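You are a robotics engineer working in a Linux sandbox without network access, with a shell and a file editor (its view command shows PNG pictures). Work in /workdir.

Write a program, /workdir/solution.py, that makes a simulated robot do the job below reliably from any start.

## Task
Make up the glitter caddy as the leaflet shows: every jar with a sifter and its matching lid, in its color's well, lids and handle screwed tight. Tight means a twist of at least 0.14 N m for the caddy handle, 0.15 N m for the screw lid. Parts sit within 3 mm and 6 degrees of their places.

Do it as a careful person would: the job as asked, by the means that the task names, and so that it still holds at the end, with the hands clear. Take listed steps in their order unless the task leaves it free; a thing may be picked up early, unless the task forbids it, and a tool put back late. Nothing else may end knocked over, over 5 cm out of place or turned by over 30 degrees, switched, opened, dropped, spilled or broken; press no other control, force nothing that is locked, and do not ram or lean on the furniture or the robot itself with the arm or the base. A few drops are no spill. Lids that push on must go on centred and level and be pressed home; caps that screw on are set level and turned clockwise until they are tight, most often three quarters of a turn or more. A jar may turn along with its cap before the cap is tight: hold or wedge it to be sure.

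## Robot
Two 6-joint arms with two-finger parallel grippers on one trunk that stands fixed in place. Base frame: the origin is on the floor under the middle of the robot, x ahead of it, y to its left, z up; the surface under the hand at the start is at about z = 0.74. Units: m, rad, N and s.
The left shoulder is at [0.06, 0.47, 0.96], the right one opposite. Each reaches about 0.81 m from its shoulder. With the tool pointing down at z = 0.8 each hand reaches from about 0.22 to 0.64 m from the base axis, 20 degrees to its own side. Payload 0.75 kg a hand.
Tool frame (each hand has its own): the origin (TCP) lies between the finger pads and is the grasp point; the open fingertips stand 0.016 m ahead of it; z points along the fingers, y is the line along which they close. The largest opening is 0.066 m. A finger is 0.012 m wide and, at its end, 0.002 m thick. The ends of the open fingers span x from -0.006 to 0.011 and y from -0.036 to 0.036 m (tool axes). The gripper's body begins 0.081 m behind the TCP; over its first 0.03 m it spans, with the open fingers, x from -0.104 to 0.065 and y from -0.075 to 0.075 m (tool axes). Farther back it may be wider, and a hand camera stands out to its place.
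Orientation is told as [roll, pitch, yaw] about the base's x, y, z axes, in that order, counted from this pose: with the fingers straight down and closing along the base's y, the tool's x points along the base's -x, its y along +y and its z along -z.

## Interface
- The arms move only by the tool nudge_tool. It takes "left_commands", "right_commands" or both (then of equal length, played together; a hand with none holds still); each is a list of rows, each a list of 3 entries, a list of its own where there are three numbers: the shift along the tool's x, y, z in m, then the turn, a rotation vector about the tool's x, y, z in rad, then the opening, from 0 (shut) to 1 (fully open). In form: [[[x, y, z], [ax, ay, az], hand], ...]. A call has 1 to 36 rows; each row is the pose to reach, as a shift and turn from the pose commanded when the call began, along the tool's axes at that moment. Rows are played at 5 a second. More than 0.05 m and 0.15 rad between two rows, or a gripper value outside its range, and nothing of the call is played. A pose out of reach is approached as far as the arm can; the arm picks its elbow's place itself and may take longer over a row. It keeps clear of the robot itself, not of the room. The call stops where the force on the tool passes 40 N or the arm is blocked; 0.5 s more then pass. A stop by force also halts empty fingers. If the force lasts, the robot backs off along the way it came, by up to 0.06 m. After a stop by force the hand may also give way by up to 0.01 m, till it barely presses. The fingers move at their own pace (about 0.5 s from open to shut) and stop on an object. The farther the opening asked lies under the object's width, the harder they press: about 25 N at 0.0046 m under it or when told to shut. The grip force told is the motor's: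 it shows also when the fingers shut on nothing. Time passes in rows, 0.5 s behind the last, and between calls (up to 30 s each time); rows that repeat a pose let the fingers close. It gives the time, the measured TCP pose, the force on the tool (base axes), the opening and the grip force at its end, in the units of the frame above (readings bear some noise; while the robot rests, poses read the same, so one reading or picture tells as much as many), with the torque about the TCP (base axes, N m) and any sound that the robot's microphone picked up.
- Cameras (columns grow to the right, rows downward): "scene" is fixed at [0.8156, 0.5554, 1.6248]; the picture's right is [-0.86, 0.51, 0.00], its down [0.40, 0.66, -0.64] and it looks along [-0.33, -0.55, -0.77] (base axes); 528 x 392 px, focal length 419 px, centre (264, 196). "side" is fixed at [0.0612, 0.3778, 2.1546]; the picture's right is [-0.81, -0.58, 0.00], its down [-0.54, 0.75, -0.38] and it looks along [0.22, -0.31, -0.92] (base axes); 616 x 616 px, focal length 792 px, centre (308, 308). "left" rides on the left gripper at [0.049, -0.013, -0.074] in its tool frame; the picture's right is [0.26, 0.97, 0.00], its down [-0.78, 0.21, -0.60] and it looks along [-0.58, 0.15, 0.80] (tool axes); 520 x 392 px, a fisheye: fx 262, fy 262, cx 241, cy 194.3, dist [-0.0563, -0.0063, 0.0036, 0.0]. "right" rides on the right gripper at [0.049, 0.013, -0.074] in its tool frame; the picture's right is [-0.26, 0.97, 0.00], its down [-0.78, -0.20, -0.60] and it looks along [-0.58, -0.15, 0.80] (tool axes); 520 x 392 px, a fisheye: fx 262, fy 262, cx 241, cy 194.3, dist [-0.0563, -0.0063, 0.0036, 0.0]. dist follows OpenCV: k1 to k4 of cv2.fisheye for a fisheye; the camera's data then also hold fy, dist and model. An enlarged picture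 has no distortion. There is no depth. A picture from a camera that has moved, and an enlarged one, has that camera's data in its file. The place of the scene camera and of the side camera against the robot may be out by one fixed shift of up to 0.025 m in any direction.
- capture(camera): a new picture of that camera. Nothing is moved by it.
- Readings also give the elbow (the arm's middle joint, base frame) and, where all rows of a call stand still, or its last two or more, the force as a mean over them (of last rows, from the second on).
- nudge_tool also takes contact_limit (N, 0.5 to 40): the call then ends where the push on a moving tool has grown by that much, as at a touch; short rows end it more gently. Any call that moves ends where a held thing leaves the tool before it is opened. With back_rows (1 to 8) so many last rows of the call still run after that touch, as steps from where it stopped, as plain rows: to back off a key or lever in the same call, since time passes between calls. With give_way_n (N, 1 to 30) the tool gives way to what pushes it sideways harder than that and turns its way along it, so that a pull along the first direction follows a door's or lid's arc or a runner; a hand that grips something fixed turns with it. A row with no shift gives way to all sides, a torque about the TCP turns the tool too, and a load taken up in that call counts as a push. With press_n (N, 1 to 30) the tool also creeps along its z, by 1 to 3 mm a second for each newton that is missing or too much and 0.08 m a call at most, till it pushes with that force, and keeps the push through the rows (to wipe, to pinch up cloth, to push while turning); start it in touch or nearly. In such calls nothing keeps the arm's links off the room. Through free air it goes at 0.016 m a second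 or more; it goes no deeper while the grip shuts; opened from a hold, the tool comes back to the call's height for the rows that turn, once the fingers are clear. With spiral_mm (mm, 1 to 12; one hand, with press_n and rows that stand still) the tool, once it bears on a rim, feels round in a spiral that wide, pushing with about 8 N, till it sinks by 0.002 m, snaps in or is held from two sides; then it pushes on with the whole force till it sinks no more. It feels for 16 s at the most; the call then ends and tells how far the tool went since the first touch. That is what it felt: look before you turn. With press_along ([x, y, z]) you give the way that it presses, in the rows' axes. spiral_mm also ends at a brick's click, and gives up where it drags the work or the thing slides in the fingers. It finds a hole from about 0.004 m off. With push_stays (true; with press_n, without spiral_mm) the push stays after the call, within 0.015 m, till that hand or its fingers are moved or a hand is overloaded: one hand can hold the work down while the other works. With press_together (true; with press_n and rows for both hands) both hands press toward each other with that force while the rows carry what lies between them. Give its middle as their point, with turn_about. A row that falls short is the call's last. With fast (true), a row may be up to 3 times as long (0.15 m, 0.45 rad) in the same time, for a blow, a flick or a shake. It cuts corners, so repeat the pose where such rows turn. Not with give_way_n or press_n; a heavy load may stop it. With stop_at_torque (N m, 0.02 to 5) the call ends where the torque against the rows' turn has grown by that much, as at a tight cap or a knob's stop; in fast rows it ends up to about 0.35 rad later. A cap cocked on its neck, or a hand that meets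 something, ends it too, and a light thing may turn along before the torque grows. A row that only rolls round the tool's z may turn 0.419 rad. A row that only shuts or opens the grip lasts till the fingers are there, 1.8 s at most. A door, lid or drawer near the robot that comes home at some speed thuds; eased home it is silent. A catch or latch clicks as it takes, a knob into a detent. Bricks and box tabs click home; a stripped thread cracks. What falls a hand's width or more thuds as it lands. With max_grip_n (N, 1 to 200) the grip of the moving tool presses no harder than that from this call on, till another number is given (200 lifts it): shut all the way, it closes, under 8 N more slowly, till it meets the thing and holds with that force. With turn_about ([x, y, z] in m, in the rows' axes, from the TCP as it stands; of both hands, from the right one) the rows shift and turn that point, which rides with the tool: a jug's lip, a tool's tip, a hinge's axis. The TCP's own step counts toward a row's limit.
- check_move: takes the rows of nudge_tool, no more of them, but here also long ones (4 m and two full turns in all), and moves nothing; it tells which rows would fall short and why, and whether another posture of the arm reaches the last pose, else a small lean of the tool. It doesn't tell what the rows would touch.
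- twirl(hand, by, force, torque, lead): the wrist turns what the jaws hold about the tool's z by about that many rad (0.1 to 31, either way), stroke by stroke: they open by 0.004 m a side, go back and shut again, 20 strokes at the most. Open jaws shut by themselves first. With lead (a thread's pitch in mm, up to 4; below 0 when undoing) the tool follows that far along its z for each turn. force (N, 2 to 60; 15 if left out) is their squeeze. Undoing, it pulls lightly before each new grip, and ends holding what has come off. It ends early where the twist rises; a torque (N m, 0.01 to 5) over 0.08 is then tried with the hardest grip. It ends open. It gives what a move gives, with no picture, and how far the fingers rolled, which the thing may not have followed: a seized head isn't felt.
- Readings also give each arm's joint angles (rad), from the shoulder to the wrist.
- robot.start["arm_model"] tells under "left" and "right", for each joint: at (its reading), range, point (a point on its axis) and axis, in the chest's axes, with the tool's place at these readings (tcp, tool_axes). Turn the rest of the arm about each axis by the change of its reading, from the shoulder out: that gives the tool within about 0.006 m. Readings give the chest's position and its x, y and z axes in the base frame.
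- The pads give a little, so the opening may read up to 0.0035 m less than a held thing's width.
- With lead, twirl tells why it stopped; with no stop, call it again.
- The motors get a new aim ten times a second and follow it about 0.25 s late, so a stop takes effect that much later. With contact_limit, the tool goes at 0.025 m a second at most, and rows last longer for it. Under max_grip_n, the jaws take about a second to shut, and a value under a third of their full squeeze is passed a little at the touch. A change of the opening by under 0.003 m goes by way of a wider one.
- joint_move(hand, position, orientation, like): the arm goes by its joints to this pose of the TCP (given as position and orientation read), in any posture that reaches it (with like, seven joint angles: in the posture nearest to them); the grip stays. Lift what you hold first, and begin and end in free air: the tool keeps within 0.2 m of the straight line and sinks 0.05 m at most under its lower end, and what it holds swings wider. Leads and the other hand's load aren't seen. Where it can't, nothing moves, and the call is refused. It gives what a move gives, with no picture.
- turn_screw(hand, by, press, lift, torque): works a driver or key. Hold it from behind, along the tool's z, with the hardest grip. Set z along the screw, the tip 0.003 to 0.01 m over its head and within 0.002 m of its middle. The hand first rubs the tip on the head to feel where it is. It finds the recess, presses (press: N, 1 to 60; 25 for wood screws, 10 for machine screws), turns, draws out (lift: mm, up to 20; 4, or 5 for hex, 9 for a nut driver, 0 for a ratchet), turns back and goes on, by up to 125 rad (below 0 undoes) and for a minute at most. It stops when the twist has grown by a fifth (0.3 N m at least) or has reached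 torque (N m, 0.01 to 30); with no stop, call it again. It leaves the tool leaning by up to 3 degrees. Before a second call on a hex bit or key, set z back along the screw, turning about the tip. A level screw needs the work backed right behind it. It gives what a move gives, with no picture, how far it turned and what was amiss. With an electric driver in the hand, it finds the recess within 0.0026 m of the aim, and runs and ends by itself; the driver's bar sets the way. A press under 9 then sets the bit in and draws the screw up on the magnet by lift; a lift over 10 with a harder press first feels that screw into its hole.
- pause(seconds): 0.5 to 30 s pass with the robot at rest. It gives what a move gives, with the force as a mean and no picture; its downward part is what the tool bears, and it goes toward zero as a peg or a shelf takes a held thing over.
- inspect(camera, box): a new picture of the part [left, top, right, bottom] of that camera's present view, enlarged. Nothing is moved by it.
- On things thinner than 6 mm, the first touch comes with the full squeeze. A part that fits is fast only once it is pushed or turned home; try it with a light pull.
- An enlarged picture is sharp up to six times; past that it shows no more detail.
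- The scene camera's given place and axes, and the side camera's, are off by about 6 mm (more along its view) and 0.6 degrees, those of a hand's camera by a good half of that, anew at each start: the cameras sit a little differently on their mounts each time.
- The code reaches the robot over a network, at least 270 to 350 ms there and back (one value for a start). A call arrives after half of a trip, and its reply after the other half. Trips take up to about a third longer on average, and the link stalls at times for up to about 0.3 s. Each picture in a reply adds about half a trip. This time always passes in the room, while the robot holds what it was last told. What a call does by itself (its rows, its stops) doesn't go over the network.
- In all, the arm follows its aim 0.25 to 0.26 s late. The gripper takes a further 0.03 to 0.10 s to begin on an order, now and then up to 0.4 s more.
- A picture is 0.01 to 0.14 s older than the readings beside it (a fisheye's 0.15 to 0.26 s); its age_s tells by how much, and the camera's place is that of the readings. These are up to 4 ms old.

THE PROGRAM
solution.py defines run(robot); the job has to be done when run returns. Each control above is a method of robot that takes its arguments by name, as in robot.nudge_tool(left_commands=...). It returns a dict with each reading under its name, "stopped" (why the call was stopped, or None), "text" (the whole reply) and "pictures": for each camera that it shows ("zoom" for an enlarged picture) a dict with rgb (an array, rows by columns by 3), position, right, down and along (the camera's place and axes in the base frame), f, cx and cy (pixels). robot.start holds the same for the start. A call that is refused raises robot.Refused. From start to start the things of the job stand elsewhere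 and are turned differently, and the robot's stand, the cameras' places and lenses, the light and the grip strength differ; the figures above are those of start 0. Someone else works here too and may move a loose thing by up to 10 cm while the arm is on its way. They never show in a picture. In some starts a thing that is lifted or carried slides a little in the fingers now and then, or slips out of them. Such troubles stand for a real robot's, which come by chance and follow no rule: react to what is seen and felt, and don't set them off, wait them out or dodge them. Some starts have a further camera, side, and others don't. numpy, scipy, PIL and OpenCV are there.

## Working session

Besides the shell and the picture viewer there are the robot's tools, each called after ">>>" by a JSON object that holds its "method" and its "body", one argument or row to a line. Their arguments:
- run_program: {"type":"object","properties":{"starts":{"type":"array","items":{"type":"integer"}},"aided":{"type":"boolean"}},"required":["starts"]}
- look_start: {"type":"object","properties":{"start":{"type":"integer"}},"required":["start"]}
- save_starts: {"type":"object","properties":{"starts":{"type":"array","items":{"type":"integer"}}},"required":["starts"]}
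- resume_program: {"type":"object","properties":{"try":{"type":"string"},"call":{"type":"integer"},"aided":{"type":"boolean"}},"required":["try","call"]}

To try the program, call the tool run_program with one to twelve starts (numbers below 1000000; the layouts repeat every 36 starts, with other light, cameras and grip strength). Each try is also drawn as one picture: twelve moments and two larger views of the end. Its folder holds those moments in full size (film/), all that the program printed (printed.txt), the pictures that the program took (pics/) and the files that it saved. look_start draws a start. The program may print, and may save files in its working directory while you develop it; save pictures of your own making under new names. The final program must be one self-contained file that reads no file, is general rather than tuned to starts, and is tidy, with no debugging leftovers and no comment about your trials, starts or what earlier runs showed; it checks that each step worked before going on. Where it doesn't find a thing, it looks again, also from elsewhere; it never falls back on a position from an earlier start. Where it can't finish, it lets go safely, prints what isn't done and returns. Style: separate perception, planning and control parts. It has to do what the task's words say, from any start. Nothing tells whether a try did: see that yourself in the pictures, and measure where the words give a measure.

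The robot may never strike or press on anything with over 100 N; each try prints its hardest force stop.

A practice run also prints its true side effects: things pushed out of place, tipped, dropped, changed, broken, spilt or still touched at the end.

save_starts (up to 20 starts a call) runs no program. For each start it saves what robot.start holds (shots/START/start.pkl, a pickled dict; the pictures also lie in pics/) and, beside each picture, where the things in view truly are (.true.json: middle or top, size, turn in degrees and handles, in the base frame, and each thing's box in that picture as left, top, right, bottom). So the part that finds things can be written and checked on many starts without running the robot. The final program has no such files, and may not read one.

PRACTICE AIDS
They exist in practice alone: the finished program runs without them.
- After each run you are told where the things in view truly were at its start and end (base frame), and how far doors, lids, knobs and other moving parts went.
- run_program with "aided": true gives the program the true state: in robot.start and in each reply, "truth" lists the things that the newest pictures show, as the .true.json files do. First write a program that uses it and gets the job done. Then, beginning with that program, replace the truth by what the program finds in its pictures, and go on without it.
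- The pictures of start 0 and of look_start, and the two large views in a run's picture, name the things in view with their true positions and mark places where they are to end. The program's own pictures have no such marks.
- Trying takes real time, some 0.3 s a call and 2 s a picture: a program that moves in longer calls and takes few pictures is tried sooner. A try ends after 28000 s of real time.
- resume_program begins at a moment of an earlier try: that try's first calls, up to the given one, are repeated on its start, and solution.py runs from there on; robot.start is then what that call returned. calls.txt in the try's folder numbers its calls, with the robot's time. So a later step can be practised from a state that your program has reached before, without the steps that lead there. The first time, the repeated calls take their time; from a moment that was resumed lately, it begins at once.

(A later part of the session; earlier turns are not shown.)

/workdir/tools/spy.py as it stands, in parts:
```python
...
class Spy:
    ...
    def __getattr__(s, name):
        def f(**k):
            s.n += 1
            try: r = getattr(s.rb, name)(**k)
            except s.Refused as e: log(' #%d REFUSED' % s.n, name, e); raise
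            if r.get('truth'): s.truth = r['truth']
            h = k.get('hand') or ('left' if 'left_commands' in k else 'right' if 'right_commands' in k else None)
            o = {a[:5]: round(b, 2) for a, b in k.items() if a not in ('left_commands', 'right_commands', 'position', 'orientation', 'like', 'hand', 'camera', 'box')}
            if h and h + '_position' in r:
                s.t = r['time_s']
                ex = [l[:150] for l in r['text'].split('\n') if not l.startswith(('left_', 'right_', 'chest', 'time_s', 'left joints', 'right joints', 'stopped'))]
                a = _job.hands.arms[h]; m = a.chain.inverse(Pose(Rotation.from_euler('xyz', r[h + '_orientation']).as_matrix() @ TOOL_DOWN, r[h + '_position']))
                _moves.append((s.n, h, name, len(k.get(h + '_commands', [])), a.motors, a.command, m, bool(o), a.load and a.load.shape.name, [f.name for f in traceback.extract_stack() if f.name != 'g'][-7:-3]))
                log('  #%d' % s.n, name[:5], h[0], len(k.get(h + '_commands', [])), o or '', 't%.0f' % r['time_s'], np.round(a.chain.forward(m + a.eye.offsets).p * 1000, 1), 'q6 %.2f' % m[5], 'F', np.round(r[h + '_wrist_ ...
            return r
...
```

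View /workdir/view/a.png

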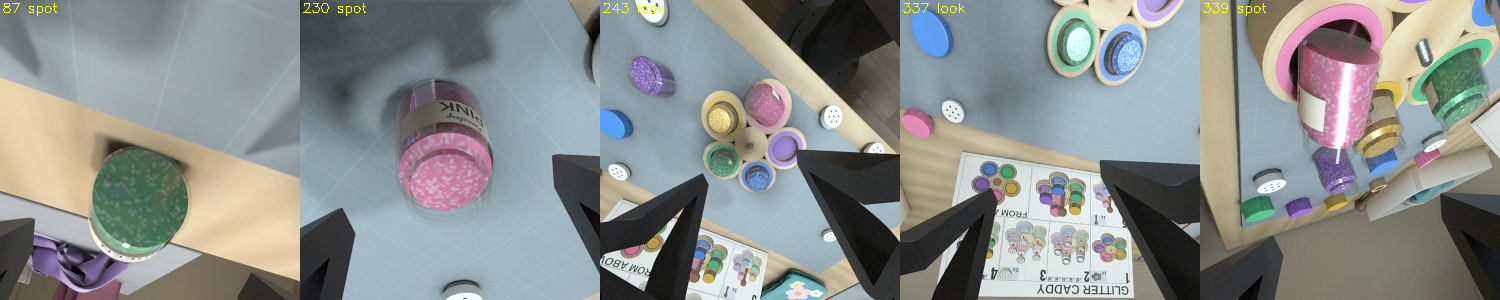

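```bash
cd /workdir && sed -i "s/'right joints', 'stopped'/'right joints', 'stopped', 'stops so far'/" tools/spy.py; awk '/#87 zoom/{f=1} f' runs/027_start112/log.txt | cut -c1-150 | head -4; awk '/PICK t649/{f=1} f' runs/027_start112/log.txt | sed "s/\['stops.*//" | cut -c1-170 | head -14; grep "#128 " runs/027_start112/log.txt | cut -c1-260 | head -1; echo; grep -B12 "SETBACK #525" runs/027_start90/log.txt | cut -c1-200; echo;  awk '/PICK.*green lid/{f=1} f' runs/027_start81/log.txt | grep -v "^  #" | cut -c1-170 | head -16
```

```text
  #87 zoom ['pick', 'spot']
  # loose 0.73 [422.2 387.4 759. ] ax[ 0.1 10.  -1. ]
 spot sup 0.43 vis 0.95 [422.2 387.4 759. ] ax[ 0.1 10.  -1. ] TRUE d[ 1.  -1.1  3. ] tilt 90 yaw -3.0
  #88 nudge l 15  t186 [415.6 316.9 813.3] q6 -2.65 F [ 2 -3  3] Tz -0.29 gap 62.9/0 stopped in row 8 (left hand): the force on the tool passed its li
PICK t649 pink jar for the pink well [ 320.9 -110.   843. ] ax[-5.7 24.2] right cost 5.8 slant -95 [ 495.  -231.   770.5] ax[-4.8  8.8  0. ]
  #338 nudge r 19  t662 [279.5 -56.2 875.8] q6 2.52 F [0 2 2] Tz -0.11 gap 65.8/0  
  #339 zoom ['pick', 'spot']
  # loose 0.60 [ 333.9 -118.1  786.5] ax[-1.2 -7.8  6.2]
 spot sup 0.02 vis 1.00 [ 333.9 -118.1  786.5] ax[-1.2 -7.8  6.2] TRUE d[-3.1  3.6 -0.5] tilt 58 yaw -40.0
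PICK t662 pink jar for the pink well [ 333.9 -118.1  786.5] ax[-1.2 -7.8  6.2] right cost 1.8 slant 38 seat
  #340 nudge r 14  t668 [ 324.  -117.4  863.9] q6 2.54 F [1 2 3] Tz 0.05 gap 65.8/0  
  #341 zoom ['pick', 'spot']
  # loose 0.58 [330.9 -99.1 820.7] ax[0. 0.]
 spot sup 0.35 vis 1.00 [330.9 -99.1 820.7] ax[0. 0.] TRUE d[ -0.  -15.5 -34.7] tilt 58 yaw -40.0
  #342 nudge r 9  t673 [331.1 -71.7 859.5] q6 2.66 F [ -7 -14   0] Tz 0.05 gap 62.7/0  
  #343 nudge r 4  t674 [331.1 -86.8 838. ] q6 2.69 F [ 8 16 -2] Tz -0.04 gap 62.7/0  
 lined [0.3 6.2 6.4]
  #344 nudge r 4  t676 [330.2 -92.8 831.2] q6 2.71 F [ 8 15 -3] Tz -0.06 gap 62.7/0  
  #128 nudge l 17  t259 [336.9 155.9 982.6] q6 0.18 F [ 2 -2 -3] Tz 0.02 gap 55.1/0  ['left hand out of reach, approached as far as the arm can: row 4 (row 4: joint 5 at its end (1 is at the shoulder); short by 0.011 m and 0.0 rad)', 'stops so far: 1, the hard

 measure lid sup 0.83 vis 0.92 [ 0.2  1.8 -1.8] ax[-0.  1.] TRUE d[-0.   0.3  0. ] tilt 0 yaw 1.0
PICK t1002 brown handle [ 594.9 -387.9  804.8] ax[0. 0.] right cost 0.0 slant 0 seat
  #517 nudge r 15  t1006 [ 504.4 -256.8  908.5] q6 -0.96 F [-8 -4  0] Tz 0.01 gap 65.9/0  
  #518 nudge r 11  t1009 [ 574.1 -393.8  918.9] q6 -0.05 F [-11  -1  -1] Tz 0.02 gap 65.9/0  
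  #519 zoom ['pick', 'spot']
 spot sup 0.82 vis 0.87 [ 594.4 -388.   805.4] ax[ 0.1 -0.2] TRUE d[ 0.2 -0.5 -1.4] tilt 0 yaw -26.0
  #520 nudge r 4  t1012 [ 594.3 -389.4  891.9] q6 -0.04 F [-10  -2   0] Tz 0.03 gap 51.0/0  
  #521 nudge r 4  t1013 [ 594.  -387.5  865.3] q6 -0.05 F [0 0 2] Tz 0.00 gap 51.0/0  
 lined [-0.6  0.6  8. ]
  #522 nudge r 4  t1015 [ 594.8 -387.9  857.4] q6 -0.05 F [ 1 -1  3] Tz 0.02 gap 51.0/0  
  #523 nudge r 2  t1016 [ 594.9 -388.   857. ] q6 -0.04 F [1 1 6] Tz -0.02 gap 32.1/27  
  #524 nudge r 6  t1019 [ 593.3 -389.2  913.5] q6 -0.04 F [-1  0  0] Tz -0.01 gap 0.0/22 stopped in row 6 (right hand): the held thing left the tool; the commanded pose is now the measured one 
SETBACK #525 the handle slipped out of the fingers sup 0.82 vis 0.87

PICK t102 green lid for the green well [327.1 -27.  758.4] ax[0. 0.] right cost 1.7 slant 0 [ 486. -210.  759.] ax[0. 0.]
 spot sup 0.96 vis 0.64 [325.6 -26.7 756.8] ax[0.1 0.6] TRUE d[1.5 0.5 2.2] tilt 0 yaw -116.0
 lined [-0.1  0.1  2. ]
 hold sup 0.80 vis 0.64 grip pt [ 1.7  0.2 10.3] ax [0.1 0.3] [324.7 -28.3 812.9] ax[0.  1.2] TRUE d[1.4 0.  3.1] tilt 1 yaw -116.0
 hold sup 0.96 vis 0.51 grip pt [1.4 1.8 9.3] ax [1.7 0.1] [ 467.2 -206.3  798.7] ax[-1.7 -0.1] TRUE d[0.  1.4 1.3] tilt 1 yaw 4.0
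 spot sup 0.92 vis 0.69 [ 485.7 -209.6  757.7] ax[-0.4  0.1] TRUE d[0.5 1.5 1.3] tilt 0 yaw 4.0
DRAG [378.  -78.  768.1]
 caddy sup 0.88 vis 0.88 step [-1.2  0.6  0.1  0.1] TRUE d[1.7 0.1 1.7 0.1]
 lined [-2.6 -1.9  6.4]
 caddy sup 0.88 vis 0.88 step [-99.2 -79.1   0.    0. ] TRUE d[2.1 0.9 1.7 0.1]
 caddy sup 0.87 vis 1.00 step [ 0.5  0.1 -0.  -0.1] TRUE d[1.7 0.8 1.8 0.2]
PICK t178 purple jar for the purple well [360.  405.2 774.1] ax[0. 0.] left cost 1.0 slant 38 seat
 spot sup 0.67 vis 0.95 [358.9 406.5 772.1] ax[ 0.4 -0.5] TRUE d[ 0.3 -2.9  3.9] tilt 0 yaw -107.0
 lined [ 0.8 -3.9  3.8]
 hold sup 0.67 vis 0.71 grip pt [-3.1  1.2  9.8] ax [36.7 -0.2] [355.1 409.2 829. ] ax[ 1.2 -1.8] TRUE d[ 1.1 -4.6  3. ] tilt 0 yaw -107.0
 hold sup 0.34 vis 0.73 grip pt [-2.9  0.3  9.3] ax [37.2 -0.3] [ 388.7 -113.   821.6] ax[ 0.3 -0.6] TRUE d[-2.1  1.4  0.4] tilt 2 yaw 88.0
```

```bash
cd /workdir && grep -B7 -A22 "SETBACK #437" runs/027_start81/log.txt | cut -c1-150; grep -h CAL runs/027*/log.txt | cut -c1-260; for s in 90 81 95 72 112; do grep " caddy" runs/027_start$s/log.txt | sed 's/.*TRUE d\[//;s/\]//' | awk '{x+=$1;y+=$2;z+=$3;n++} END{printf "%.1f %.1f %.1f\n",x/n,y/n,z/n}'; done
```

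```text
  #433 nudge r 5  t812 [332.6 -41.  844.1] q6 -2.72 F [ 0  0 -5] Tz 0.01 gap 43.2/30  
  #434 nudge r 4  t814 [309.8 -48.1 845.4] q6 -2.69 F [4 6 0] Tz 0.05 gap 43.2/29  
  #435 zoom ['insert', '_bring_over']
 hold sup 0.89 vis 0.47 grip pt [3.  1.2 3.4] ax [-13.3  -0.1] [312.6 -47.9 840.1] ax[11.5  6.5] TRUE d[0.4 1.7 1.9] tilt 19 yaw -166.0
  #436 nudge r 5  t816 [286.  -58.2 847.2] q6 -2.49 F [1 3 1] Tz -0.04 gap 43.2/29  
  #437 zoom ['insert', '_bring_over']
 hold sup 0.88 vis 0.57 grip pt [2.8 1.1 2.9] ax [-14.7   0.3] [289.4 -57.6 843. ] ax[1.8 0.8] TRUE d[0.5 1.5 2. ] tilt 6 yaw -165.0
SETBACK #437 the lid for the green well sits askew in the fingers sup 0.88 vis 0.57
  #438 nudge r 4  t819 [284.3 -60.8 861.5] q6 -2.50 F [ 0 -1 -4] Tz 0.06 gap 43.2/30  
  #439 zoom ['clear', 'check_hold']
 hold sup 0.90 vis 0.54 grip pt [2.9 1.5 2.6] ax [-15.9   0.4] [287.8 -60.5 857.6] ax[3.4 2.3] TRUE d[0.1 1.4 1.4] tilt 7 yaw -165.0
SETBACK #439 there is no place to put the lid for the green well down sup 0.90 vis 0.54
  #440 nudge r 4  t822 [283.3 -63.8 879.3] q6 -2.50 F [ 0  0 -5] Tz 0.02 gap 43.2/30  
  #441 zoom ['clear', 'check_hold']
 hold sup 0.89 vis 0.55 grip pt [3.4 1.  2.5] ax [-14.4   0.8] [287.1 -62.9 875.5] ax[2.3 1.5] TRUE d[0.8 0.9 1.5] tilt 7 yaw -166.0
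SETBACK #441 there is no place to put the lid for the green well down sup 0.89 vis 0.55
  #442 nudge r 4  t825 [283.4 -63.1 896.8] q6 -2.52 F [ 1  0 -4] Tz 0.00 gap 43.2/30  
  #443 zoom ['clear', 'check_hold']
 hold sup 0.91 vis 0.45 grip pt [2.3 0.8 3.4] ax [-19.9   0.8] [286.2 -62.5 892. ] ax[7.  4.1] TRUE d[1.7 1.5 2. ] tilt 7 yaw -165.0
  #444 nudge r 9  t828 [ 284.7 -245.8  805.9] q6 -2.74 F [0 1 3] Tz -0.08 gap 43.2/30  
  #445 zoom ['put_down', '_bring_over']
 hold sup 0.91 vis 0.64 grip pt [2.  1.4 3.5] ax [-19.3   0.8] [ 287.5 -245.9  800.9] ax[6.5 3.9] TRUE d[0.5 1.8 1.1] tilt 7 yaw -165.0
  #446 nudge r 5  t831 [ 310.7 -235.   776. ] q6 -2.78 F [-4 -3  2] Tz 0.06 gap 43.2/30  
  #447 nudge r 4  t833 [ 314.1 -232.8  765.8] q6 -2.77 F [-3 -4  2] Tz 0.01 gap 43.2/30  
  #448 nudge r 2  t834 [ 314.2 -233.2  765.4] q6 -2.77 F [-2  0  3] Tz 0.06 gap 56.2/0  
  #449 nudge r 6  t837 [ 310.9 -235.   819.7] q6 -2.86 F [ 0  1 -5] Tz 0.02 gap 56.2/0  
  #450 zoom ['put_down', 'spot']
  # loose 0.85 [ 316.1 -233.8  757.3] ax[0. 0.]
 spot sup 0.81 vis 0.83 [ 316.1 -233.8  757.3] ax[0. 0.] TRUE d[-0.1  1.6  1.7] tilt 0 yaw -165.0
  #451 nudge r 14  t841 [ 367.  -123.9  907.6] q6 -0.99 F [-5 -7  0] Tz 0.05 gap 66.0/0  
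CAL [ 514.  -114.   770.8] ax[0. 0.] misses [0.1 0.6 0.  0.4 0.3 0.4 0.3 0.2 0.1 0.3 0.2 0.3] [-0.1 -0.  -0.1  1.2 -1.7 -3.7  0.5  3.6 -2.8 -0.1 -0.1 -0.1] [ 0.5 -0.3  0.4  0.3 -0.1  0.5 -1.6 -2.4  2.1 -0.2  0.2  0.1]
CAL [533.4 -42.5 771. ] ax[0. 0.] misses [0.3 0.4 0.3 0.6 0.4 0.6 0.5 0.4 0.2 0.4 0.7 0.4] [-0.4 -0.1  0.   3.1 -1.8 -1.5  0.2  0.9 -8.4  0.   0.   0. ] [ 0.1  0.  -0.3  1.3  1.1  2.2 -0.6  0.4  1.1  0.2 -0.2 -0.1]
CAL [482.8   0.4 768.1] ax[0. 0.] misses [0.3 0.2 0.4 0.3 0.3 0.3 0.3 0.8 0.7 0.8 0.2 1.9] [-0.6 -0.1  0.3  1.7 -1.   3.4  0.3  2.4  1.2  0.3  0.3  0.2] [-2.3  0.4  0.   6.3 -2.5  0.4  1.4 -0.2 -3.  -0.4  0.1  0.1]
CAL [497.8 -68.7 770.7] ax[0. 0.] misses [0.5 0.6 0.3 0.3 0.5 0.5 0.3 0.4 0.2 0.5 0.2 0.5] [ 0.1  0.3 -0.3 -2.7  2.8 -3.8 -3.6  6.   2.5 -0.3 -0.  -0. ] [ 0.2 -0.1 -0.  -3.1 -1.  -1.5 -2.2 -0.4  3.6  0.2 -0.2 -0.2]
CAL [527.2 -47.4 771. ] ax[0. 0.] misses [0.2 0.2 0.3 0.3 0.4 0.3 0.3 0.3 0.2 0.2 0.3 0.5] [ 0.9  0.  -0.  -1.7 -0.  -0.8 -1.8 -0.5 -1.4 -0.5  0.   0. ] [ 0.4 -0.2 -0.2 -0.8  2.3 -2.7 -3.2  2.3 -3.3 -0.1  0.2  0.1]
-0.3 0.1 -1.4
0.9 0.3 0.9
0.7 0.4 -1.5
-1.0 -0.2 -1.4
1.1 -0.1 -1.2
```

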